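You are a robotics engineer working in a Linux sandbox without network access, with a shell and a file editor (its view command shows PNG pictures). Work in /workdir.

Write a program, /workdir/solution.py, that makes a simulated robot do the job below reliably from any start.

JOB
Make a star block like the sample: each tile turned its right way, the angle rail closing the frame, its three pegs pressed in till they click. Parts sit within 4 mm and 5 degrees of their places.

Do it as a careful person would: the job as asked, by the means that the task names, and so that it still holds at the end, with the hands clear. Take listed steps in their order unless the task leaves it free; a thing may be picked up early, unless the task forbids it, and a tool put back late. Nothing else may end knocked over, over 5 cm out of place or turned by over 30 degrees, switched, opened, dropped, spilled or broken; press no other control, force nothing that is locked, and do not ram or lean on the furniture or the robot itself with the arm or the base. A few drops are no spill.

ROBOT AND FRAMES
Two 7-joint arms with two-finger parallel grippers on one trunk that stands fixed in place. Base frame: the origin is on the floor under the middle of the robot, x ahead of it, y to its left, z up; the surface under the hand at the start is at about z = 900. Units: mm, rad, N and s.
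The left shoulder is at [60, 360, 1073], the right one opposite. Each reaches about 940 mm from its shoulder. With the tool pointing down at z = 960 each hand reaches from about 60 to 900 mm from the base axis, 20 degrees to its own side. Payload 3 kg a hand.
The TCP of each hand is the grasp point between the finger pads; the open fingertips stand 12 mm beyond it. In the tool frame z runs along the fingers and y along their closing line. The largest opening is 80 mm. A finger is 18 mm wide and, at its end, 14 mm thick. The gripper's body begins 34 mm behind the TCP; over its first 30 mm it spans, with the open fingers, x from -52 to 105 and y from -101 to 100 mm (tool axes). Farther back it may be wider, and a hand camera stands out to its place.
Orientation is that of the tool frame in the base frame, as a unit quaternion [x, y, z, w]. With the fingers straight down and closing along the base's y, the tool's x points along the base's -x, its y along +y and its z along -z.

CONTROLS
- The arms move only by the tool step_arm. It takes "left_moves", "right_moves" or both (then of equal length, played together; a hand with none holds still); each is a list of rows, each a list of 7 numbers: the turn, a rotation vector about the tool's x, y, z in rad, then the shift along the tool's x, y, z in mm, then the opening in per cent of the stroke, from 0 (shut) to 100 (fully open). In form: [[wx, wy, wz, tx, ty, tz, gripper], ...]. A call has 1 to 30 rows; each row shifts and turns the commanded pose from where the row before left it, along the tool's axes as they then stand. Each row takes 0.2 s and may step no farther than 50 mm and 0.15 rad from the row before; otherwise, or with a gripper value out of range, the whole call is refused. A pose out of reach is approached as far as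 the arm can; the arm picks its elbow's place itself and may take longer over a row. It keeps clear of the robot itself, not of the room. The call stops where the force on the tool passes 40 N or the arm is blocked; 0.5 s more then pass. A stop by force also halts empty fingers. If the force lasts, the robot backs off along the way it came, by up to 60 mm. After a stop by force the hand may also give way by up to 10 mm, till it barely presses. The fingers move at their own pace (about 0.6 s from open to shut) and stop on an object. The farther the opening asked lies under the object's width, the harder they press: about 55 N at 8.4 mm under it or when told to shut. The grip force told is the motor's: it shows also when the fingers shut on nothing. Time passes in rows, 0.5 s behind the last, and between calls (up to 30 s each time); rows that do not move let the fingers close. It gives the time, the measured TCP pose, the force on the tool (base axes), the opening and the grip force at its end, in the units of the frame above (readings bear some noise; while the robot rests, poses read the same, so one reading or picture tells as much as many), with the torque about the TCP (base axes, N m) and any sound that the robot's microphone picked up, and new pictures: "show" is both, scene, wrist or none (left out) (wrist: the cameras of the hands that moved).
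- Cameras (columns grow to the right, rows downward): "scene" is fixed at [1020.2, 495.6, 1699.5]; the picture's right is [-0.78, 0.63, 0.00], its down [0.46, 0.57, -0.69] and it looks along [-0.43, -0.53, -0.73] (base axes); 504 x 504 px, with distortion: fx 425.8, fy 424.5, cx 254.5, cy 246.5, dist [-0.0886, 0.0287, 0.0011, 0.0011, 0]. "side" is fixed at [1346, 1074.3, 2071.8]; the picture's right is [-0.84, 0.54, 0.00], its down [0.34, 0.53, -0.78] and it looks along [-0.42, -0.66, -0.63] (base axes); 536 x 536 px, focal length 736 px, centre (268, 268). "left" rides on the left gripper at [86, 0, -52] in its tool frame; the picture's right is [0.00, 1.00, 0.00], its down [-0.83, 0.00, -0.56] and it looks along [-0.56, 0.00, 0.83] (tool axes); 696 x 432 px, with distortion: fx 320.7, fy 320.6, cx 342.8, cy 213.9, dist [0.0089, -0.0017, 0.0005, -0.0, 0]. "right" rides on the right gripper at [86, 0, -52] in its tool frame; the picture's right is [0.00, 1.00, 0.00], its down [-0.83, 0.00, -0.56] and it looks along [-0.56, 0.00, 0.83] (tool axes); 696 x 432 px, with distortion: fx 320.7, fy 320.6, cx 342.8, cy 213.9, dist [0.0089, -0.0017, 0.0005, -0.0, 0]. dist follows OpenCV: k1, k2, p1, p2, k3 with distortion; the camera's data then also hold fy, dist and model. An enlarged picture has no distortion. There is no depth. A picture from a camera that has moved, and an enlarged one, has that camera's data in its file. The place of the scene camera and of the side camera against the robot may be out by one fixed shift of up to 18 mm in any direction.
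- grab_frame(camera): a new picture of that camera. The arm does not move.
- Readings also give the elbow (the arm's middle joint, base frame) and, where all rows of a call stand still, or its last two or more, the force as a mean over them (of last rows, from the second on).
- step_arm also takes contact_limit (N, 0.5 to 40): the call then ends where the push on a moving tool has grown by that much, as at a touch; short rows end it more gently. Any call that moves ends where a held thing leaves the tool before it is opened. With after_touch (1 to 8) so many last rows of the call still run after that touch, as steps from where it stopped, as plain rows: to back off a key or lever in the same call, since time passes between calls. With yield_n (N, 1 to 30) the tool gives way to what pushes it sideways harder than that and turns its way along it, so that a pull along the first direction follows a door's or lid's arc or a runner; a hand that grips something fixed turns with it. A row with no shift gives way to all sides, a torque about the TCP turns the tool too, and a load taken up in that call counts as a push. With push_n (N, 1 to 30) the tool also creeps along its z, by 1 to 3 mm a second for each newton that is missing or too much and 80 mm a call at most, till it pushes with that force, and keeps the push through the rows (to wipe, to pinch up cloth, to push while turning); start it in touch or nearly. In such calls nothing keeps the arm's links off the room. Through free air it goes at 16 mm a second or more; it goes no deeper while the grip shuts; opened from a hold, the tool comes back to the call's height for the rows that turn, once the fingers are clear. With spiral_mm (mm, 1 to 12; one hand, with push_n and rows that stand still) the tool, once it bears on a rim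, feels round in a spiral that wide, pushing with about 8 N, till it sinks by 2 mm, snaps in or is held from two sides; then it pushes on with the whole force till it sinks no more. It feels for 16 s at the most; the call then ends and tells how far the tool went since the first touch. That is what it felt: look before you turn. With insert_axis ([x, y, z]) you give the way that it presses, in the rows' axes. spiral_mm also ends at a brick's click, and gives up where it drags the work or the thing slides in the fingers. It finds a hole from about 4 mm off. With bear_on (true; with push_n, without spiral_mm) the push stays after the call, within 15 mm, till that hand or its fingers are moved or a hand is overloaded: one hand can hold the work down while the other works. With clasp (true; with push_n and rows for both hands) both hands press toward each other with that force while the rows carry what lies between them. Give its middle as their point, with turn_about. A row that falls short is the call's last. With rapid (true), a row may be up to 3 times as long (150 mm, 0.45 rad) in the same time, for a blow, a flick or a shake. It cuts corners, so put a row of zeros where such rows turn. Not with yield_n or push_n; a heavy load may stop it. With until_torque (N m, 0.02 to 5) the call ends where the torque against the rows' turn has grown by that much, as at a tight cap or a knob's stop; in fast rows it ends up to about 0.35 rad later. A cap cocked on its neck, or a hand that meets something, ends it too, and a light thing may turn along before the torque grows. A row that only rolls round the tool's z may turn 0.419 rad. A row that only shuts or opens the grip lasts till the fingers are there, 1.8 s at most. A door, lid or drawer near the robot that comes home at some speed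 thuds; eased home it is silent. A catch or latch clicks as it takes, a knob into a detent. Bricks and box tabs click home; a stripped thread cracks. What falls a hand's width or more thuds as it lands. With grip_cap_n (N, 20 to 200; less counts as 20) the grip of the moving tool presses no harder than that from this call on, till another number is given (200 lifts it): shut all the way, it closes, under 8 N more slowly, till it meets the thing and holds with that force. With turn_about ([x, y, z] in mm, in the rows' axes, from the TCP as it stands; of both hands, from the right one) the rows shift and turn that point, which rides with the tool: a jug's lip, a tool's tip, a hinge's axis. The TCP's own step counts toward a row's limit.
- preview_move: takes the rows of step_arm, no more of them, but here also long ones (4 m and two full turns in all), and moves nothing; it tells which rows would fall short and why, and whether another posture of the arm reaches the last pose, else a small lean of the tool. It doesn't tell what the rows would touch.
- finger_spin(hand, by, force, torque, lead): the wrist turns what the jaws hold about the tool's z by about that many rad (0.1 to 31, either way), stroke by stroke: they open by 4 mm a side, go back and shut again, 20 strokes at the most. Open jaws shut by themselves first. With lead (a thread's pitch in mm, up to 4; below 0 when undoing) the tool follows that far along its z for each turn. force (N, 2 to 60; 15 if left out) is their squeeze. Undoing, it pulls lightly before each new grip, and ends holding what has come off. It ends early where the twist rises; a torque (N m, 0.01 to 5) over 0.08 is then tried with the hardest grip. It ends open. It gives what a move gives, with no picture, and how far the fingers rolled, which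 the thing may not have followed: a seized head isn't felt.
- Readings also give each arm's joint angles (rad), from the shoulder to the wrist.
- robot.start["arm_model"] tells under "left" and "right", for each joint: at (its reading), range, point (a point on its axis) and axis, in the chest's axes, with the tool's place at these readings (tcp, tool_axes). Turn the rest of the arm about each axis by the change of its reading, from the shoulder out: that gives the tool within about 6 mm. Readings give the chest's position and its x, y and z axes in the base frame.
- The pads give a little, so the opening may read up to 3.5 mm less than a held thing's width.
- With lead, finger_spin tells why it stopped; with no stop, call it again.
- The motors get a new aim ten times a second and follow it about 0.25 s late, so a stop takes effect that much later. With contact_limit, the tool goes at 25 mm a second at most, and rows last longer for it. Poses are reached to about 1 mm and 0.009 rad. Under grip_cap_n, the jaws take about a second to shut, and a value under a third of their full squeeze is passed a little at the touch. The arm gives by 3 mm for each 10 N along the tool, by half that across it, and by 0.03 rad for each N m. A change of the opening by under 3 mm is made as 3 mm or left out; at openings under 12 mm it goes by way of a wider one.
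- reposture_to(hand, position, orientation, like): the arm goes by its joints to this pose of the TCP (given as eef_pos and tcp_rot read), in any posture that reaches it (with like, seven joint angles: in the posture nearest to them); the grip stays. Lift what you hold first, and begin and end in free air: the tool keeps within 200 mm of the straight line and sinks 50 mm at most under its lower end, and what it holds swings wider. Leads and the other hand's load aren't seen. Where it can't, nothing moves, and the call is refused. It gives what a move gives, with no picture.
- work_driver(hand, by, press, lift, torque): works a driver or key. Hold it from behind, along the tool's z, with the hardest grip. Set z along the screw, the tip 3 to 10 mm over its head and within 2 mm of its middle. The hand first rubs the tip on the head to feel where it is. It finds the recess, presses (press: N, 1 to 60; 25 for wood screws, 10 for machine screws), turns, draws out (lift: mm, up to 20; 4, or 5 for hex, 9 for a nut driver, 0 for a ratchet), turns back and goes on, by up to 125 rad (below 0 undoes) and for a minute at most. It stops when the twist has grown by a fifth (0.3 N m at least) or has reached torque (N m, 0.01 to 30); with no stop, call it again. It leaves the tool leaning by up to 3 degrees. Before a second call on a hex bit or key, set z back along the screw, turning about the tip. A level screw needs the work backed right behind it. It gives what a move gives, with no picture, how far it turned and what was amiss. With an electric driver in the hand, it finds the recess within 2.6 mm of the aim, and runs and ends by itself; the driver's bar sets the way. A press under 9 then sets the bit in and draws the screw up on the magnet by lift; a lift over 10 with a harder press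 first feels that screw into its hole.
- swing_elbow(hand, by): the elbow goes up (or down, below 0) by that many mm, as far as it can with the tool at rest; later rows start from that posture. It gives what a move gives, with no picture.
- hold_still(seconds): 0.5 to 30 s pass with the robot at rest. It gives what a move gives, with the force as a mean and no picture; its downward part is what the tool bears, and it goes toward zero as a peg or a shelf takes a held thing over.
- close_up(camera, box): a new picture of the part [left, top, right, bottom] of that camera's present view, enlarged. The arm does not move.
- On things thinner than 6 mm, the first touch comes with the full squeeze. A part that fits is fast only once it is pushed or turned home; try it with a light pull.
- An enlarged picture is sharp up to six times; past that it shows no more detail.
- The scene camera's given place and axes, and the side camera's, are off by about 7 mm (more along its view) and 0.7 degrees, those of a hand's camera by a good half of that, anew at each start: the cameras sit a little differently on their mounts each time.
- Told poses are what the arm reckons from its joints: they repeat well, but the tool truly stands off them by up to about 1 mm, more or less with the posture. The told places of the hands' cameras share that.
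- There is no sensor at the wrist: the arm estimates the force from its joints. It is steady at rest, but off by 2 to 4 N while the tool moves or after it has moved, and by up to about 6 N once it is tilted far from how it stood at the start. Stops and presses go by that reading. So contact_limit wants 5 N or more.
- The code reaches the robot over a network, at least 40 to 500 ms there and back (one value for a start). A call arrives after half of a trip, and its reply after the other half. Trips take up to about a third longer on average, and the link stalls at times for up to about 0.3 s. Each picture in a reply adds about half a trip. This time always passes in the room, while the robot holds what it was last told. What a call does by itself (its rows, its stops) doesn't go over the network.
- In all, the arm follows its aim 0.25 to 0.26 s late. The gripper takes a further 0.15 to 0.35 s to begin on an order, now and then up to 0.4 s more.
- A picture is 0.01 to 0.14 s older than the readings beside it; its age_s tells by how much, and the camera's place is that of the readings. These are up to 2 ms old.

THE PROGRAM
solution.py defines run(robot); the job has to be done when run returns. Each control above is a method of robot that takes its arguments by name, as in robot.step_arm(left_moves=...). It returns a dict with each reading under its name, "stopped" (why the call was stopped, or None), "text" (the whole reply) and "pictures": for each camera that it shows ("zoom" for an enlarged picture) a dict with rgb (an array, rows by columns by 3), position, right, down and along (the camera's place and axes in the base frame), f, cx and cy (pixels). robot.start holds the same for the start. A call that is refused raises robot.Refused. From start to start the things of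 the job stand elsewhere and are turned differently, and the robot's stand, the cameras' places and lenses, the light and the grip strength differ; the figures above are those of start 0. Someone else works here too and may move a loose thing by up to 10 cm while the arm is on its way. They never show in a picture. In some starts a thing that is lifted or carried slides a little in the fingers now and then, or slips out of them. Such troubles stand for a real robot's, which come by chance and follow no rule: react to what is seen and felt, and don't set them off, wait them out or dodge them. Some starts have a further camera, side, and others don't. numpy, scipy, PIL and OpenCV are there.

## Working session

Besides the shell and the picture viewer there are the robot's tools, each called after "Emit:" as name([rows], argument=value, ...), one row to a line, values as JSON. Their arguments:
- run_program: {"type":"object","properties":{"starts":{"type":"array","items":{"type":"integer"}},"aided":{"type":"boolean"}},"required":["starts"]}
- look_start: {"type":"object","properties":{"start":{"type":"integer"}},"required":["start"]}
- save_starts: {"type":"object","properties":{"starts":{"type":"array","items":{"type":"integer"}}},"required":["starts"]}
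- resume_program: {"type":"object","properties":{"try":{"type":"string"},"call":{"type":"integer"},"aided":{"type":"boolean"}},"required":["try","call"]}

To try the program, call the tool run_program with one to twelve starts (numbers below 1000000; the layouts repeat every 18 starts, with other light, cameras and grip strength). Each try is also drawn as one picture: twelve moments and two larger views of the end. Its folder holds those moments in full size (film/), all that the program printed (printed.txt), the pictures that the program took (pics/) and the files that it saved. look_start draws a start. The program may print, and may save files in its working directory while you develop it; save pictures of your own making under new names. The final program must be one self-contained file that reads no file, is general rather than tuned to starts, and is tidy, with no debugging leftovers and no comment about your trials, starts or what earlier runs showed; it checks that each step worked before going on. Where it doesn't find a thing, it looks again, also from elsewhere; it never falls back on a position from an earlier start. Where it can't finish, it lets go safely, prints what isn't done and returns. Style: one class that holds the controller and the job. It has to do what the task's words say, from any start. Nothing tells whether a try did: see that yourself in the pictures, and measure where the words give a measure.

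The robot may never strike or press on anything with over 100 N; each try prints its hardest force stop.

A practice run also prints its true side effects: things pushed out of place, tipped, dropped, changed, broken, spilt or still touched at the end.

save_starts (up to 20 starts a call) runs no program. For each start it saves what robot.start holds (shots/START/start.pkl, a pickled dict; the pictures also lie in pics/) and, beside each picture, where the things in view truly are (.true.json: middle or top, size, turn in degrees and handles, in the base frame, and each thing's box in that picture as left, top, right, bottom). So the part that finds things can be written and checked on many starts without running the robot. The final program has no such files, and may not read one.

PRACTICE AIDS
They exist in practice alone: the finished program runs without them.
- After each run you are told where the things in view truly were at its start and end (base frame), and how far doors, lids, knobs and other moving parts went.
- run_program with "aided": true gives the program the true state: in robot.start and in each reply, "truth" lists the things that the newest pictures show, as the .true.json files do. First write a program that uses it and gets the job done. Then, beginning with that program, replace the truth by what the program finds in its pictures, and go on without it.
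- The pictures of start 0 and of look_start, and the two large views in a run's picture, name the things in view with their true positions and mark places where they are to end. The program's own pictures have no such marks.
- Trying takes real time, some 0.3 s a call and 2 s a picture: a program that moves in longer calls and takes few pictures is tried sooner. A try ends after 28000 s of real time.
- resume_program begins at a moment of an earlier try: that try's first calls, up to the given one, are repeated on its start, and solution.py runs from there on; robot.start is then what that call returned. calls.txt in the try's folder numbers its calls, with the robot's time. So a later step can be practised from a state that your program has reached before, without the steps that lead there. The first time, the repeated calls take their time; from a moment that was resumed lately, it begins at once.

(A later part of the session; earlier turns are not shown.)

```bash
cd /workdir && wc -l src/* && cat src/head.py
```

```text
  266 src/finders.py
  220 src/head.py
  575 src/job.py
  209 src/motion.py
  242 src/vision.py
 1512 total
"""Lay a star block like the sample, close its frame with the angle rail and press in the pegs.

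Lengths are in mm, angles in degrees. A pose is a 4 x 4 matrix in the base frame. A stance is a pose
of a hand written as [x, y, z, yaw, pitch, roll], in which all angles are zero with the fingers down.
"""
import itertools
from types import SimpleNamespace

import cv2
import numpy as np
from scipy.ndimage import gaussian_filter1d, maximum_filter1d
from scipy.optimize import least_squares
from scipy.spatial.transform import Rotation

# The parts. Each has its frame on its underside, with z up; a peg has it on top of its head.
TABLE_Z, MAT_Z = 900.0, 903.0
TILE, TILE_H, TILE_PITCH = 40.0, 16.0, 40.3
BOARD, INNER, FLOOR_H = 99.15, 81.4, 14.0       # half widths; the fixed rails are at +x and +y
RAIL_W, RAIL_H, RAIL_LEG = 18.0, 14.0, 170.5    # from the corner hole, the legs run along +x and +y
RAIL_HOLES = np.array([[0.0, 0.0], [0.0, 151.4], [151.4, 0.0]])
RAIL_SEAT = -90.15                              # x and y of the corner hole on the board
HOLDER, HOLDER_H, PEG_SPACING = (18.0, 70.0), 22.0, 50.0
HEAD_R, HEAD_H, CHAMFER, SHAFT_R, SHAFT_H = 7.5, 14.0, 1.5, 4.0, 22.0
PEG_PROUD = 17.0                                # how far a peg stands out of its holder

# The hand, in the tool frame.
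TIP, FINGER_W, FINGER_T, STROKE = 12.3, 18.0, 14.0, 80.0
CAMERA = np.array([[0, -0.829, -0.559, 86], [1, 0, 0, 0], [0, -0.559, 0.829, -52], [0, 0, 0, 1]])
FINGERS_DOWN = np.diag([-1.0, 1.0, -1.0, 1.0])
POSTURE = [0.3, 0.3, 0.0, 1.5, 0.0, 1.7, 0.3]   # joint angles with the elbow up
OVERHEAD = 965.0                                # the TCP's height at which a load clears all parts
LEANS = sorted([*range(-30, 31, 5), 33, 36, 39, 42], key=abs)


# ---------------------------------------------------------------- geometry

def frame(x=0.0, y=0.0, z=0.0, yaw=0.0, pitch=0.0, roll=0.0):
    pose = np.eye(4)
    pose[:3, :3] = Rotation.from_euler("ZYX", [yaw, pitch, roll], degrees=True).as_matrix()
    pose[:3, 3] = x, y, z
    return pose


def coords(pose):
    """The six numbers that frame() takes."""
    return np.r_[pose[:3, 3], Rotation.from_matrix(pose[:3, :3]).as_euler("ZYX", degrees=True)]


def inverse(pose):
    return np.linalg.inv(pose)


def place(pose, points):
    return np.asarray(points, float) @ pose[:3, :3].T + pose[:3, 3]


def distance(one, other):
    """How far apart two poses lie, seen from above."""
    return np.linalg.norm(one[:2, 3] - other[:2, 3])


def slope(pose):
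    """The angle between a pose's z and the vertical."""
    return np.degrees(np.arccos(np.clip(pose[2, 2], -1, 1)))


def wrap(angle, period=360.0):
    return (angle + period / 2) % period - period / 2


def tool_pose(stance):
    x, y, z, yaw, pitch, roll = stance
    return frame(x, y, z, yaw, pitch, -roll) @ FINGERS_DOWN


def stance_of(pose, near_yaw):
    x, y, z, yaw, pitch, roll = coords(pose @ FINGERS_DOWN)
    return np.array([x, y, z, near_yaw + wrap(yaw - near_yaw), pitch, -roll])


def raised(stance, by):
    return np.asarray(stance, float) + [0, 0, by, 0, 0, 0]


def segments(points, piece):
    """Cut a polyline into pieces of about that length, sparing its corners."""
    points, out = np.asarray(points, float), []
    for a, b in zip(points[:-1], points[1:]):
        length = np.linalg.norm(b - a)
        cuts = np.linspace(1.0, length - 1.0, max(1, round(length / piece)) + 1)
        cuts = a + np.outer(cuts, (b - a) / length)
        out.append(np.stack([cuts[:-1], cuts[1:]], 1))
    return np.concatenate(out)


def outline(corners, z, piece):
    return segments([(x, y, z) for x, y in [*corners, corners[0]]], piece)


def circle(x, y, z, radius, sides=10):
    turn = np.linspace(0, 2 * np.pi, sides + 1)
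    radius = radius / np.cos(0.8 * np.pi / sides)
    ring = np.c_[x + radius * np.cos(turn), y + radius * np.sin(turn), np.full(sides + 1, z)]
    return np.stack([ring[:-1], ring[1:]], 1)


def prism(corners, height, piece):
    posts = [segments([(x, y, 0), (x, y, height)], piece) for x, y in corners]
    return np.concatenate([outline(corners, height, piece), outline(corners, 0, piece), *posts])


def rectangle(x, y):
    return [(x, y), (-x, y), (-x, -y), (x, -y)]


def square(half, z=0.0):
    return np.array([(x, y, z) for x, y in rectangle(half, half)])


def shape(edges, boxes, top=None, top_z=0.0):
    """A part's look: its edges in short pieces, its body as boxes, and the outline to search for."""
    return SimpleNamespace(edges=np.concatenate(edges), boxes=np.array(boxes, float),
                           top=top, top_z=top_z)


def tile_shape(halved):
    half = TILE / 2
    corners = rectangle(half, half)
    edges = [prism(corners, TILE_H, 7.5)]
    if halved:
        edges.append(segments([(-half, half, TILE_H), (half, -half, TILE_H)], 7.5))
    return shape(edges, [[(-half, -half, 0), (half, half, TILE_H)]], corners, TILE_H)


def board_shape():
    b, i, low, high = BOARD, INNER, FLOOR_H, FLOOR_H + RAIL_H
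    floor = [(i, i), (-b, i), (-b, -b), (i, -b)]
    rails = [(b, b), (-b, b), (-b, i), (i, i), (i, -b), (b, -b)]
    edges = [outline(floor, low, 12), outline(rails, high, 12), outline(rectangle(b, b), 0, 12)]
    edges += [circle(x, y, low, 4.1, 8) for x, y in RAIL_HOLES + RAIL_SEAT]
    boxes = [[(-b, -b, 0), (b, b, low)], [(i, -b, 0), (b, b, high)], [(-b, i, 0), (b, b, high)]]
    return shape(edges, boxes, floor, low)


def rail_shape():
    w, leg = RAIL_W / 2, RAIL_LEG
    corners = [(-w, -w), (leg, -w), (leg, w), (w, w), (w, leg), (-w, leg)]
    edges = [prism(corners, RAIL_H, 12)] + [circle(x, y, RAIL_H, 4.5, 8) for x, y in RAIL_HOLES]
    boxes = [[(-w, -w, 0), (leg, w, RAIL_H)], [(-w, -w, 0), (w, leg, RAIL_H)]]
    return shape(edges, boxes, corners, RAIL_H)


def holder_shape():
    x, y = HOLDER
    return shape([prism(rectangle(x, y), HOLDER_H, 9)], [[(-x, -y, 0), (x, y, HOLDER_H)]],
                 rectangle(x, y), HOLDER_H)


def peg_shape(eye):
    """A peg as it looks from this point in its own frame."""
    away, end = max(np.hypot(*eye[:2]), 2 * HEAD_R), -HEAD_H - SHAFT_H
    edges = [circle(0, 0, 0, HEAD_R - CHAMFER, 20)] if eye[2] > 0 else []
    for radius, top, bottom in ((HEAD_R, -CHAMFER, -HEAD_H), (SHAFT_R, -HEAD_H, end)):
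        x = radius ** 2 / away
        y = np.sqrt(radius ** 2 - x ** 2)
        edges += [segments([(x, side * y, top), (x, side * y, bottom)], 3) for side in (1, -1)]
        for z in (top, bottom) if radius == HEAD_R else (bottom,):
            rim = circle(0, 0, z, radius, round(2.7 * radius))
            whole = eye[2] > away if z == top else eye[2] < z
            edges.append(rim[whole | (rim[:, :, 0].mean(1) > x)])
    r, s = 0.85 * HEAD_R, 0.85 * SHAFT_R
    boxes = [[(-r, -0.6 * r, -HEAD_H), (r, 0.6 * r, -CHAMFER)], [(-0.6 * r, -r, -HEAD_H), (0.6 * r, r, -CHAMFER)],
             [(-s, -s, end), (s, s, -HEAD_H)]]
    return shape([place(frame(yaw=np.degrees(np.arctan2(eye[1], eye[0]))), np.concatenate(edges))], boxes)


def lying_peg_shape():
    """The outline of a peg on its side, with its tip toward +x."""
    half = [(0, HEAD_R), (HEAD_H, HEAD_R), (HEAD_H, SHAFT_R), (HEAD_H + SHAFT_H, SHAFT_R)]
    corners = half + [(x, -y) for x, y in half[::-1]]
    return shape([outline(corners, 0, 4)], [], corners, 0.0)


PLAIN_TILE, HALVED_TILE = tile_shape(False), tile_shape(True)
BOARD_SHAPE, RAIL_SHAPE, HOLDER_SHAPE = board_shape(), rail_shape(), holder_shape()
PEG_SHAPE, LYING_PEG = peg_shape(np.array([100.0, 0, 0])), lying_peg_shape()


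def solids(body, pose, margin=0.0):
    """A part's boxes as (base-to-part transform, low corner, high corner)."""
    back = inverse(pose)
    return [(back, low - margin, high + margin) for low, high in body.boxes]


def finger_boxes(width):
    boxes = []
    for side in (1, -1):
        pad = sorted([side * width / 2, side * (width / 2 + FINGER_T)])
        shank = sorted([side * (width / 2 + 5), side * (width / 2 + 29)])
        boxes += [[(-FINGER_W / 2, pad[0], -10), (FINGER_W / 2, pad[1], TIP)],
                  [(-11, shank[0], -36), (11, shank[1], -10)]]
    return SimpleNamespace(boxes=np.array(boxes, float))


def hand_points(width):
    """Points on the hand's underside in the tool frame, and the room that each needs."""
    half = width / 2
    rungs = [(half, TIP), (half + FINGER_T / 2, TIP), (half + FINGER_T, TIP), (half + FINGER_T, -6),
             (half + 20, -14), (half + 29, -26)]
    fingers = [(x, side * y, z) for x in (-9, 0, 9) for side in (1, -1) for y, z in rungs]
    body = [*itertools.product((-22, 0, 22), np.linspace(-101, 101, 15), [-34]),
            *itertools.product((-30, 30), (-101, 101), (-60, -100)),
            *itertools.product((-52, -37), (-22, 0, 22), [-45]),
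            *itertools.product((66, 86, 106), (-20, 0, 20), (-38, -70))]
    return np.array(fingers + body, float), np.repeat([1.0, 3.5], [len(fingers), len(body)])


def lowest(lean):
    """How far the fingertips of a leaning hand reach below the TCP."""
    return TIP * np.cos(np.radians(lean)) + FINGER_W / 2 * abs(np.sin(np.radians(lean)))
```

```bash
cd /workdir && cat src/vision.py
```

```text
# ---------------------------------------------------------------- vision

def make_view(picture, tool, mount, balance, width):
    """A hand camera's picture, corrected for its colour cast and its mount's error (tool frame)."""
    told = np.eye(4)
    told[:3] = np.c_[picture["right"], picture["down"], picture["along"], picture["position"]]
    camera = tool @ mount @ inverse(tool) @ told
    return SimpleNamespace(
        image=(picture["rgb"] * balance).astype(np.float32), tool=tool, told=told, camera=camera,
        eye=camera[:3, 3], focal=np.array([picture["f"], picture.get("fy", picture["f"])]),
        centre=np.array([picture["cx"], picture["cy"]]), dist=picture.get("dist", np.zeros(5)),
        fingers=solids(finger_boxes(width), tool, 1.5))


def camera_pose(view, mount):
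    """Where the view's camera would be with this error of its mount."""
    return view.tool @ mount @ inverse(view.tool) @ view.told


def project(view, points, camera=None):
    local = place(inverse(view.camera if camera is None else camera), points)
    x, y = np.moveaxis(local[..., :2] / np.maximum(local[..., 2:], 1.0), -1, 0)
    k1, k2, p1, p2 = view.dist[:4]
    r2 = np.minimum(x * x + y * y, 3.0)
    radial = 1 + k1 * r2 + k2 * r2 * r2
    bent = np.stack([x * radial + 2 * p1 * x * y + p2 * (r2 + 2 * x * x),
                     y * radial + 2 * p2 * x * y + p1 * (r2 + 2 * y * y)], -1)
    return bent * view.focal + view.centre


def sample(image, pixels):
    grid = pixels.reshape(-1, pixels.shape[-2], 2).astype(np.float32)
    values = cv2.remap(image, grid, None, cv2.INTER_LINEAR, borderMode=cv2.BORDER_REPLICATE)
    return values.reshape(*pixels.shape[:-1], -1)


def in_frame(view, points, border=3):
    pixels = project(view, points)
    return np.all((pixels > border) & (pixels < np.array(view.image.shape[1::-1]) - 1 - border), -1)


def in_sight(view, points, blinds=(), border=3):
    """Which points lie in the picture with no finger or other solid before them."""
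    seen = in_frame(view, points, border)
    for back, low, high in [*view.fingers, *blinds]:
        start, end = place(back, view.eye), place(back, points)
        step = np.where(np.abs(end - start) < 1e-6, 1e-6, end - start)
        near, far = (low - start) / step, (high - start) / step
        enter, leave = np.minimum(near, far).max(-1), np.maximum(near, far).min(-1)
        seen &= ~((enter < leave) & (enter < 1) & (leave > 0))
    return seen


def contrast(change):
    """The size of a relative change of colour; hue counts more than shade, which shadows alter."""
    shade = change.mean(-1, keepdims=True)
    return np.sqrt(shade[..., 0] ** 2 + 2.5 * ((change - shade) ** 2).sum(-1))


def normals(ends):
    along = ends[:, 1] - ends[:, 0]
    return along[:, ::-1] * [-1, 1] / np.linalg.norm(along, axis=1, keepdims=True)


def edge_profiles(view, ends, span):
    """For each projected piece of edge, the edge strength at offsets up to span pixels across it."""
    along, normal = ends[:, 1] - ends[:, 0], normals(ends)
    count = int(2 * (span + 6))
    offsets = np.arange(-count, count + 1) / 2
    spots = ends[:, None, 0] + np.linspace(0.1, 0.9, 7)[:, None] * along[:, None]
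    colours = sample(view.image, spots[:, :, None] + offsets[:, None] * normal[:, None, None])
    light = ((colours + 15) ** 1.8).mean(1)     # a lens blurs light, not pixel values
    slope = gaussian_filter1d(light, 1.8, axis=1, order=1)
    strength = contrast(1.33 * slope / maximum_filter1d(light, 15, axis=1))
    return offsets[10:-10], strength[:, 10:-10]


def sensitivity(view, pose, points, normal):
    """Pixels that the points move along their normals for each of the six coordinates."""
    base = project(view, place(pose, points))
    moved = [project(view, place(pose @ frame(*step), points)) for step in 0.05 * np.eye(6)]
    return np.stack([((each - base) * normal).sum(1) / 0.05 for each in moved], 1)


def fit(view, body, pose, reach, blinds=(), about=np.eye(4)):
    """Snap a part's edges onto the picture.

    reach gives how far each coordinate may be off, in the part's frame or in the frame "about" on it.
    The result holds the pose, the share of visible edges that were found there, and those edge points.
    """
    reach = np.array(reach, float)
    free = np.flatnonzero(reach)
    result = SimpleNamespace(pose=pose, quality=0.0, count=0)
    drift = np.zeros(len(free))
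    for scale, window in ((1.0, None), (0.3, None), (0, 2.5), (0, 1.5), (0, 1.5)):
        ends = project(view, place(pose, body.edges))
        middles = body.edges.mean(1)
        usable = in_sight(view, place(pose, middles), [*blinds, *solids(body, pose, -0.4)], 6)
        usable &= np.linalg.norm(ends[:, 1] - ends[:, 0], axis=1) > 1.5
        if usable.sum() < 8:
            return result
        ends, middles = ends[usable], middles[usable]
        normal = normals(ends)
        gain = sensitivity(view, pose @ about, place(inverse(about), middles), normal)[:, free]
        if window is None:
            step = best_shift(view, ends, gain, scale * reach[free])
        else:
            offsets, strength = edge_profiles(view, ends, window)
            offset, weight = nearest_edges(offsets, strength)
            step = np.zeros(len(free))
            stiffness = 0.5 / reach[free] ** 2
            for _ in range(4):
                trust = weight / (1 + ((offset - gain @ step) / 0.6) ** 2)
                step = np.linalg.solve(gain.T @ (trust[:, None] * gain) + np.diag(stiffness),
                                       gain.T @ (trust * offset) - stiffness * drift)
        drift += step
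        pose = pose @ about @ frame(*np.bincount(free, step, 6)) @ inverse(about)
    found = (weight > 0.3) & (np.abs(offset - gain @ step) < 1.1)
    return SimpleNamespace(pose=pose, quality=found.mean(), count=int(found.sum()),
                           points=middles[found], normal=normal[found],
                           pixels=(ends.mean(1) + offset[:, None] * normal)[found])


def best_fit(view, body, guesses, reach, blinds=()):
    """The best of the fits from several guesses."""
    return max((fit(view, body, guess, reach, blinds) for guess in guesses), key=lambda found: found.quality)


def best_shift(view, ends, gain, reach):
    """Search a grid of pose changes for the one that puts the most pieces on edges."""
    spans = np.percentile(np.abs(gain), 85, axis=0) * reach
    cell = 1.0
    while np.prod(2 * np.round(spans / cell) + 1) > 9000:
        cell *= 1.15
    axes = [np.linspace(-r, r, 2 * n + 1) if n else [0.0]
            for r, n in zip(reach, np.round(spans / cell).astype(int))]
    steps = np.stack(np.meshgrid(*axes, indexing="ij"), -1).reshape(-1, len(reach))
    moves = steps @ gain.T
    offsets, strength = edge_profiles(view, ends, min(np.abs(moves).max() + 1, 120))
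    merit = gaussian_filter1d(strength / (strength + 0.05), 0.9 * cell, axis=1)
    index = np.clip(np.round(2 * (moves - offsets[0])).astype(int), 0, len(offsets) - 1)
    score = merit[np.arange(len(ends)), index].mean(1)
    return steps[np.argmax(score - 0.01 * ((steps / reach) ** 2).sum(1))]


def nearest_edges(offsets, strength):
    """Each profile's best peak, with a weight that is zero where it has none."""
    inner = strength[:, 1:-1]
    peaks = np.where((inner >= strength[:, :-2]) & (inner > strength[:, 2:]), inner, 0)
    best = np.argmax(np.sqrt(peaks) / (1 + (offsets[1:-1] / 2.5) ** 2), 1)
    rows = np.arange(len(best))
    before, at, after = (strength[rows, best + k] for k in range(3))
    shift = np.clip(0.25 * (before - after) / np.minimum(before - 2 * at + after, -1e-9), -0.3, 0.3)
    height = peaks[rows, best]
    return offsets[best + 1] + shift, height ** 2 / (height ** 2 + 0.025 ** 2)


def plan_view(view, plane, radius, scale=1.5):
    """Edge strength in 24 directions round the origin of a plane, as if seen from straight above it."""
    steps = np.arange(-radius, radius, scale)
    grid = place(plane, np.stack(np.meshgrid(steps, steps, [0.0], indexing="ij"), -1)[:, :, 0])
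    coarse = in_sight(view, grid[::3, ::3])
    seen = np.kron(coarse, np.ones((3, 3), bool))[:len(steps), :len(steps)]
    rows, columns = np.flatnonzero(seen.any(1)), np.flatnonzero(seen.any(0))
    if len(rows) < 30 or len(columns) < 30:
        return None
    window = np.s_[rows[0]:rows[-1] + 1, columns[0]:columns[-1] + 1]
    grid, seen = grid[window], seen[window]
    zoom = view.focal[0] * scale / np.linalg.norm(view.eye - grid[seen].mean(0))
    image = cv2.GaussianBlur(view.image, (0, 0), max(0.4 * zoom, 0.3))
    logs = cv2.GaussianBlur(np.log(sample(image, project(view, grid)) + 15), (0, 0), 0.8)
    shade = logs.mean(-1, keepdims=True)
    logs = shade / np.sqrt(3) + (logs - shade) * np.sqrt(2.5)
    dx, dy = np.gradient(logs.astype(np.float32), axis=(0, 1))
    maps = []
    for angle in np.radians(np.arange(24) * 7.5):
        cos, sin = np.float32(np.cos(angle)), np.float32(np.sin(angle))
        u, v = np.mgrid[-4:5, -4:5]
        line = np.exp(-((u * cos + v * sin) / 3.5) ** 2 - ((v * cos - u * sin) / 0.7) ** 2)
        across, along = (np.linalg.norm(cv2.filter2D(part, -1, (line / line.sum()).astype(np.float32)),
                                        axis=-1) for part in (dy * cos - dx * sin, dx * cos + dy * sin))
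        clean = np.maximum(across - along, 0)
        maps.append(np.where(seen, np.log(0.12 + clean / (clean + 0.06)), np.log(0.3)).astype(np.float32))
    return SimpleNamespace(maps=maps, origin=plane @ frame(steps[rows[0]], steps[columns[0]]), scale=scale)


def search(plan, body, symmetry, limit):
    """The likeliest poses of a part whose top outline lies in the plan view's plane."""
    if plan is None:
        return []
    size = np.abs(np.array(body.top) - np.mean(body.top, 0)).max()
    pieces = outline(body.top, 0, max(9, size / 4))[..., :2]
    middles, runs = pieces.mean(1), pieces[:, 1] - pieces[:, 0]
    hub = middles.mean(0)
    angles = np.degrees(np.arctan2(runs[:, 1], runs[:, 0]))
    pad = int(np.linalg.norm(middles - hub, axis=1).max() / plan.scale) + 2
    slack = np.ones((3, 3) if size > 30 else (1, 1), np.uint8)
    maps = [np.pad(cv2.dilate(m, slack), pad, constant_values=np.log(0.25)) for m in plan.maps]
    rows, columns = plan.maps[0].shape
    best, best_yaw = np.full((rows, columns), -np.inf, np.float32), np.zeros((rows, columns))
    for yaw in np.arange(0, symmetry, 7.5 if size < 30 else 2.5):
        shifts = np.round((middles - hub) @ frame(yaw=yaw)[:2, :2].T / plan.scale).astype(int) + pad
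        score = np.zeros((rows, columns), np.float32)
        for (i, j), angle in zip(shifts, angles):
            score += maps[round((angle + yaw) / 7.5) % 24][i:i + rows, j:j + columns]
        best_yaw[score > best] = yaw
        best = np.maximum(best, score)
    best = np.exp(best / len(middles))
    peaks = np.argwhere((best >= cv2.dilate(best, np.ones((9, 9), np.uint8))) & (best > 0.33))
    peaks = sorted(peaks, key=lambda p: -best[tuple(p)])[:limit]
    return [plan.origin @ frame(i * plan.scale, j * plan.scale, -body.top_z, best_yaw[i, j]) @ frame(*-hub)
            for i, j in peaks]


def colours_at(view, points):
    return sample(view.image, project(view, np.atleast_2d(points))[None])[0]


def chroma(colours):
    """Log ratios red to green and green to blue."""
    logs = np.log(np.asarray(colours) + 8.0)
    return np.stack([logs[..., 0] - logs[..., 1], logs[..., 1] - logs[..., 2]], -1)


def calibrate(views, fits, board, trust):
    """The camera's error on its mount and the board's pose that best explain fits from several sides.

    trust is how far the given pose of the board may be off.
    """
    def misses(x):
        mount, pose = CAMERA @ frame(*x[:6]) @ inverse(CAMERA), board @ frame(*x[6:])
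        out = [x[:6] / [5, 5, 5, 0.4, 0.4, 0.4], x[6:] / [trust, trust, 0.5, trust / 3]]
        for view, found in zip(views, fits):
            pixels = project(view, place(pose, found.points), camera_pose(view, mount))
            out.append(((pixels - found.pixels) * found.normal).sum(1) / 3)
        return np.concatenate(out)

    x = least_squares(misses, np.zeros(10)).x
    spread = 3 * np.median(np.abs(misses(x)))
    return CAMERA @ frame(*x[:6]) @ inverse(CAMERA), board @ frame(*x[6:]), spread
```

```bash
cd /workdir && cat src/finders.py
```

```text
# ---------------------------------------------------------------- finding the parts

PALETTE = {"blue": (-0.21, -0.44), "cream": (0.07, 0.13), "red": (0.8, 0.05), "yellow": (0.22, 0.76),
           "wood": (0.26, 0.45), "brown": (0.4, 0.32), "green": (-1.0, 0.35)}
KINDS = {"plain": ("cream", "cream"), "blue": ("blue", "cream"), "red": ("red", "yellow")}
LOOKS = {"cream": ["cream", "wood", "brown"], "blue": ["blue"], "red": ["red"], "yellow": ["yellow", "wood"]}
STOCK = {"plain": 4, "blue": 8, "red": 4}
SURE = 0.8      # the share of its edges that must show for a tile to be beyond doubt
CELLS = list(itertools.product(range(4), repeat=2))
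TILE_CORNERS = square(TILE / 2, TILE_H)
QUARTERS = np.array([place(frame(yaw=turn), [(8, 0, TILE_H), (12, 0, TILE_H), (15, 8, TILE_H),
                                             (15, 0, TILE_H), (15, -8, TILE_H)])
                     for turn in (0, 90, 180, 270)])


def colour_names(colours):
    gaps = np.linalg.norm(chroma(colours)[..., None, :] - np.array(list(PALETTE.values())), axis=-1)
    return np.array(list(PALETTE))[gaps.argmin(-1)]


def cell_pose(cell, turn=0.0):
    """A tile's place on the board; cells count from the corner of the fixed rails."""
    x, y = INNER - TILE_PITCH * (np.array(cell) + 0.5)
    return frame(x, y, FLOOR_H, turn)


def body_of(kind):
    return PLAIN_TILE if kind == "plain" else HALVED_TILE


def decode(names, seen=True, agreement=0.7):
    """A tile's kind, or None, from the colours in its quarters, and the turn of its dark half."""
    seen, best = np.broadcast_to(seen, names.shape), (agreement, None, 0)
    for (kind, halves), k in itertools.product(KINDS.items(), range(4)):
        shares = [np.isin(names[rows], LOOKS[colour])[seen[rows]].sum() / max(seen[rows].sum(), 3)
                  for colour, rows in zip(halves, np.roll(range(4), -k).reshape(2, 2))]
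        if min(shares) > best[0] + 1e-6:
            best = min(shares), kind, 0 if kind == "plain" else 90 * k
    return best[1:]


def read_tile(view, pose, blinds=(), agreement=0.55):
    """The kind of the tile at this pose, or None, and the pose turned to match its colours."""
    points = place(pose, QUARTERS)
    names = colour_names(sample(view.image, project(view, points)))
    kind, turn = decode(names, in_sight(view, points, blinds), agreement)
    return kind, pose @ frame(yaw=turn)


def on_level(view, pose, z):
    """The level tile standing at height z whose top lies on the same line of sight."""
    top = place(pose, [0, 0, TILE_H])
    top = view.eye + (top - view.eye) * (view.eye[2] - z - TILE_H) / (view.eye[2] - top[2])
    return frame(top[0], top[1], z, coords(pose)[3])


def ground_under(view, pose, radius):
    """The height of the mat or of the table, whichever shows round this place."""
    ring = place(pose, circle(0, 0, 0, radius, 24)[:, 0])
    return MAT_Z if np.mean(colour_names(colours_at(view, ring)) == "green") > 0.3 else TABLE_Z


def measure_tile(view, guess, blinds, tilt=0.0):
    """The tile that lies about at the guessed pose, or None."""
    kind, pose = read_tile(view, guess, blinds)
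    if kind is None or not in_frame(view, place(pose, TILE_CORNERS), 6).all():
        return None
    found = fit(view, body_of(kind), pose, [3, 3, tilt / 3, 6, tilt, tilt], blinds)
    if found.count < 14 or read_tile(view, found.pose, blinds, 0.7)[0] != kind:
        return None
    on_top = found.points[found.points[:, 2] == TILE_H]
    sides = [np.sum(sign * on_top[:, axis] == TILE / 2) for axis in (0, 1) for sign in (1, -1)]
    names = colour_names(sample(view.image, project(view, place(found.pose, QUARTERS))))
    doubt = 0.0
    if kind == "plain":
        doubt = 0.15 * np.isin(names, ["wood", "brown"]).mean() + 3 * np.isin(names, ["blue", "red"]).mean()
    if found.quality - doubt < 0.62 or sorted(sides)[1] < 2:
        return None
    return SimpleNamespace(kind=kind, pose=found.pose, quality=found.quality - doubt)


def measure_hold(view, body, hold):
    """How far the part in the hand has slid from this hold, as a pose in the tool frame, or None."""
    def attempt(x, z, pitch, reach):
        guess = view.tool @ frame(x, 0, z, 0, pitch) @ inverse(hold)
        return fit(view, body, guess, reach, about=hold)

    found = attempt(0, 0, 0, [2, 2, 2, 0, 1.5, 0])
    if found.quality < 0.85:
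        slides = itertools.product((0, -4, 4, -8, 8), (0, 4, 8), (0, -6, 6, -12, 12, -18, 18))
        other = max((attempt(*slide, [2.5, 1.5, 2.5, 0, 3.5, 0]) for slide in slides), key=lambda f: f.quality)
        found = other if other.quality > found.quality + 0.1 else found
    measure_hold.last = found.quality, found.count, coords(inverse(view.tool) @ found.pose @ hold)  #DBG
    return inverse(view.tool) @ found.pose @ hold if found.quality > 0.6 else None


def find_tiles(view, centre, radius, known=(), blinds=()):
    """The tiles that lie on the table or the mat round the centre; known poses are tried first."""
    plan = plan_view(view, frame(*centre[:2], (TABLE_Z + MAT_Z) / 2 + TILE_H), radius)
    tiles = []
    for guess in [*known, *search(plan, PLAIN_TILE, 90, 400)]:
        if all(distance(guess, tile.pose) > 8 for tile in tiles) and read_tile(view, guess, blinds)[0]:
            guess = on_level(view, guess, ground_under(view, guess, 34))
            tiles += filter(None, [measure_tile(view, guess, blinds)])
    return sift(tiles)


def sift(parts, room=0.85 * TILE):
    """Of parts that would overlap, the best seen."""
    kept = []
    for part in sorted(parts, key=lambda part: -part.quality):
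        if all(distance(part.pose, other.pose) > room for other in kept):
            kept.append(part)
    return kept


def find_board(view, centre):
    """The board's pose in a wide view, or None."""
    hub = frame(*np.mean(BOARD_SHAPE.top, 0))
    strip = np.linspace(-70, 50, 9)
    best = None
    for pose in search(plan_view(view, frame(*centre[:2], MAT_Z + FLOOR_H), 450, 2.0), BOARD_SHAPE, 90, 5):
        for turn in (0, 90, 180, 270):
            guess = pose @ hub @ frame(yaw=turn) @ inverse(hub)
            light, dark = ([np.median(colours_at(view, place(guess, points))) for points in
                            ([(at, s, z) for s in strip], [(s, at, z) for s in strip])]
                           for at, z in ((RAIL_SEAT, FLOOR_H), (-RAIL_SEAT, FLOOR_H + RAIL_H)))
            if min(light) > 1.15 * max(dark):
                found = fit(view, BOARD_SHAPE, guess, [6, 6, 10, 2, 0, 0])
                if found.quality > 0.55 and (best is None or found.count > best.count):
                    best = found
    return None if best is None else frame(*best.pose[:2, 3], MAT_Z, coords(best.pose)[3])


def read_sample(view):
    """The sample's design as {cell: (kind, turn)} and the pose of its face, or None.

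    Its red and yellow middle is the anchor, and its four quarters are read together.
    """
    warm = chroma(cv2.GaussianBlur(view.image, (0, 0), 1.0)).sum(-1) > 0.6
    warm = cv2.morphologyEx(warm.astype(np.uint8), cv2.MORPH_OPEN, np.ones((5, 5)))
    blobs = cv2.findContours(warm, cv2.RETR_LIST, cv2.CHAIN_APPROX_NONE)[0]
    anchor = np.float32(square(TILE_PITCH))
    middles = {cell: TILE_PITCH * (1.5 - np.array(cell)) for cell in CELLS}
    for blob in sorted(blobs, key=cv2.contourArea, reverse=True)[:30]:
        hull = cv2.convexHull(blob)
        corners = cv2.approxPolyDP(hull, 0.05 * cv2.arcLength(hull, True), True).astype(np.float32)
        if len(corners) != 4 or cv2.contourArea(corners) < 600:
            continue
        if cv2.contourArea(corners, oriented=True) > 0:
            corners = corners[::-1].copy()
        warp = cv2.getPerspectiveTransform(anchor[:, :2].copy(), corners)
        design = {}
        for cell in CELLS:
            points = np.concatenate([place(frame(yaw=turn) @ frame(*middles[cell]), QUARTERS)
                                     for turn in (0, 90, 180, 270)], 1)[..., :2]
            pixels = cv2.perspectiveTransform(points, warp)
            design[cell] = decode(colour_names(sample(view.image, pixels)))
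        kinds = [kind for kind, _ in design.values()]
        if any(kinds.count(kind) != count for kind, count in STOCK.items()):
            continue
        edges = np.concatenate([place(frame(*middles[cell], -TILE_H, turn), body_of(kind).edges)
                                for cell, (kind, turn) in design.items()])
        face = shape([edges[np.abs(edges[:, :, 2]).max(1) < 0.1]], [])
        rays = (corners[:, 0] - view.centre) / view.focal
        _, turns, shifts, _ = cv2.solvePnPGeneric(anchor, rays, np.eye(3), None, flags=cv2.SOLVEPNP_IPPE)
        fits = []
        for turn, shift in zip(turns, shifts):
            pose = frame(*shift[:, 0])
            pose[:3, :3] = cv2.Rodrigues(turn)[0]
            rough = fit(view, face, view.camera @ pose, [2, 2, 25, 2, 12, 12])
            fits.append(fit(view, face, rough.pose, [1, 1, 10, 1, 8, 8]))
        best = max(fits, key=lambda found: found.quality)
        if best.quality > 0.5:
            return design, best.pose
    return None


def find_rail(view, centre, radius, blinds, known=()):
    """The pose of the angle rail lying on the mat, or None."""
    plan = plan_view(view, frame(*centre[:2], MAT_Z + RAIL_H), radius)
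    spine = [(*np.roll([along, 0], k), RAIL_H) for along in range(15, 140, 8) for k in (0, 1)]
    fits = []
    for guess in [*known, *search(plan, RAIL_SHAPE, 360, 12)]:
        points = place(guess, spine)
        seen = in_sight(view, points, blinds)
        if seen.mean() > 0.5 and np.mean(colour_names(colours_at(view, points[seen])) == "green") < 0.1:
            fits.append(fit(view, RAIL_SHAPE, guess, [4, 4, 0, 2, 0, 0], blinds))
    fits = [found for found in fits if found.quality > 0.65 and found.count > 40]
    return max(fits, key=lambda found: found.count).pose if fits else None


def find_holder(view, centre, radius, known=()):
    """The pose of the block that holds the pegs, or None."""
    plan = plan_view(view, frame(*centre[:2], TABLE_Z + HOLDER_H), radius)
    heads = [(0, k * PEG_SPACING, HOLDER_H + PEG_PROUD - 4) for k in (-1, 0, 1)]
    between = [(x, k * PEG_SPACING, HOLDER_H) for x in (-12, 0, 12) for k in (-0.5, 0.5)]
    fits = [fit(view, HOLDER_SHAPE, guess, [4, 4, 0, 3, 0, 0]) for guess in known]
    for guess in search(plan, HOLDER_SHAPE, 180, 150):
        brass, wood = (colour_names(colours_at(view, place(guess, spots))) for spots in (heads, between))
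        if "yellow" in brass and np.isin(wood, ["wood", "brown", "cream"]).mean() > 0.6:
            fits.append(fit(view, HOLDER_SHAPE, guess, [4, 4, 0, 3, 0, 0]))
    fits = [found for found in fits if found.quality > 0.5 and found.count > 20]
    return max(fits, key=lambda found: found.quality).pose if fits else None


def brass_share(view, pose, length):
    """How much of a peg at this pose, so far down from its top, has the colour of brass."""
    spots = [(x, y, z) for x, y in rectangle(1.5, 1.5) for z in np.arange(-2, -length, -2.5)]
    warm, yellow = chroma(colours_at(view, place(pose, spots))).T
    return np.mean((warm > 0.0) & (yellow > 0.6))


def measure_peg(view, guess, reach, blinds=()):
    """The peg that stands in a hole or lies about at the guessed pose, or None."""
    found = fit(view, peg_shape(place(inverse(guess), view.eye)), guess, reach, blinds)
    found = fit(view, peg_shape(place(inverse(found.pose), view.eye)), found.pose, np.minimum(reach, 1), blinds)
    brass = brass_share(view, found.pose, HEAD_H + SHAFT_H * (slope(guess) > 45))
    measure_peg.last = found.quality, found.count, brass  #DBG
    if found.quality < 0.55 or found.count < 20 or brass < 0.55:
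        return None
    return SimpleNamespace(pose=found.pose, quality=found.quality + brass)


def measure_held_peg(view, hold):
    """The hold on a peg that hangs upright, as the hand's camera sees it.

    One picture can't tell a peg that has slid down from one that sits farther from the camera, so
    a clear offset counts as a slide and a slight one as a shift.
    """
    view, peg = SimpleNamespace(**{**vars(view), "fingers": []}), view.tool @ inverse(hold)
    body = peg_shape(place(inverse(peg), view.eye))
    grip = frame(*hold[:3, 3], coords(hold @ FINGERS_DOWN)[3])
    slid = max((fit(view, body, peg @ frame(z=-sag), [0, 1.5, 2, 0, 3, 0], about=grip) for sag in (0, 3, 6, 9)),
               key=lambda found: found.quality)
    sag = (inverse(peg) @ slid.pose)[2, 3]
    start = slid.pose if abs(sag) > 2.5 and slid.quality > 0.6 else peg
    found = fit(view, body, start, [2.5, 1.5, 0, 0, 3, 0], about=grip)
    measure_held_peg.last = slid.quality, sag, found.quality, coords(inverse(peg @ grip) @ found.pose @ grip)  #DBG
    return inverse(found.pose if found.quality > 0.5 else start) @ view.tool


def find_fallen_pegs(view, centre, radius, level, blinds):
    """The pegs that lie on their sides at this height."""
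    pegs = []
    for guess in search(plan_view(view, frame(*centre[:2], level + HEAD_R), radius, 1.0), LYING_PEG, 360, 300):
        guess = guess @ frame(z=0.5, pitch=-84)
        if brass_share(view, guess, HEAD_H + SHAFT_H) > 0.4:
            pegs += filter(None, [measure_peg(view, guess, [0, 3, 3, 0, 4, 8], blinds)])
    return sift(pegs, HEAD_H + SHAFT_H)


def find_strays(view, centre, radius, levels, blinds):
    """The tiles round the centre that lie at one of these heights or lean from one to the next."""
    planes = [frame(*centre[:2], level + TILE_H) for level in levels]
    planes += [frame(*centre[:2], level + 1.5 * TILE_H, yaw, 27) for level in levels[:2] for yaw in range(0, 360, 45)]
    tiles = []
    for plane in planes:
        reach = radius if slope(plane) < 1 else min(radius, 60)
        for guess in search(plan_view(view, plane, reach), PLAIN_TILE, 90, 12 + reach // 3):
            if read_tile(view, guess, blinds)[0]:
                rough = fit(view, PLAIN_TILE, guess, [2, 2, 8, 4, 6, 6], blinds)
                tiles += filter(None, [rough.quality > 0.5 and measure_tile(view, rough.pose, blinds, 6)])
    return tiles
```

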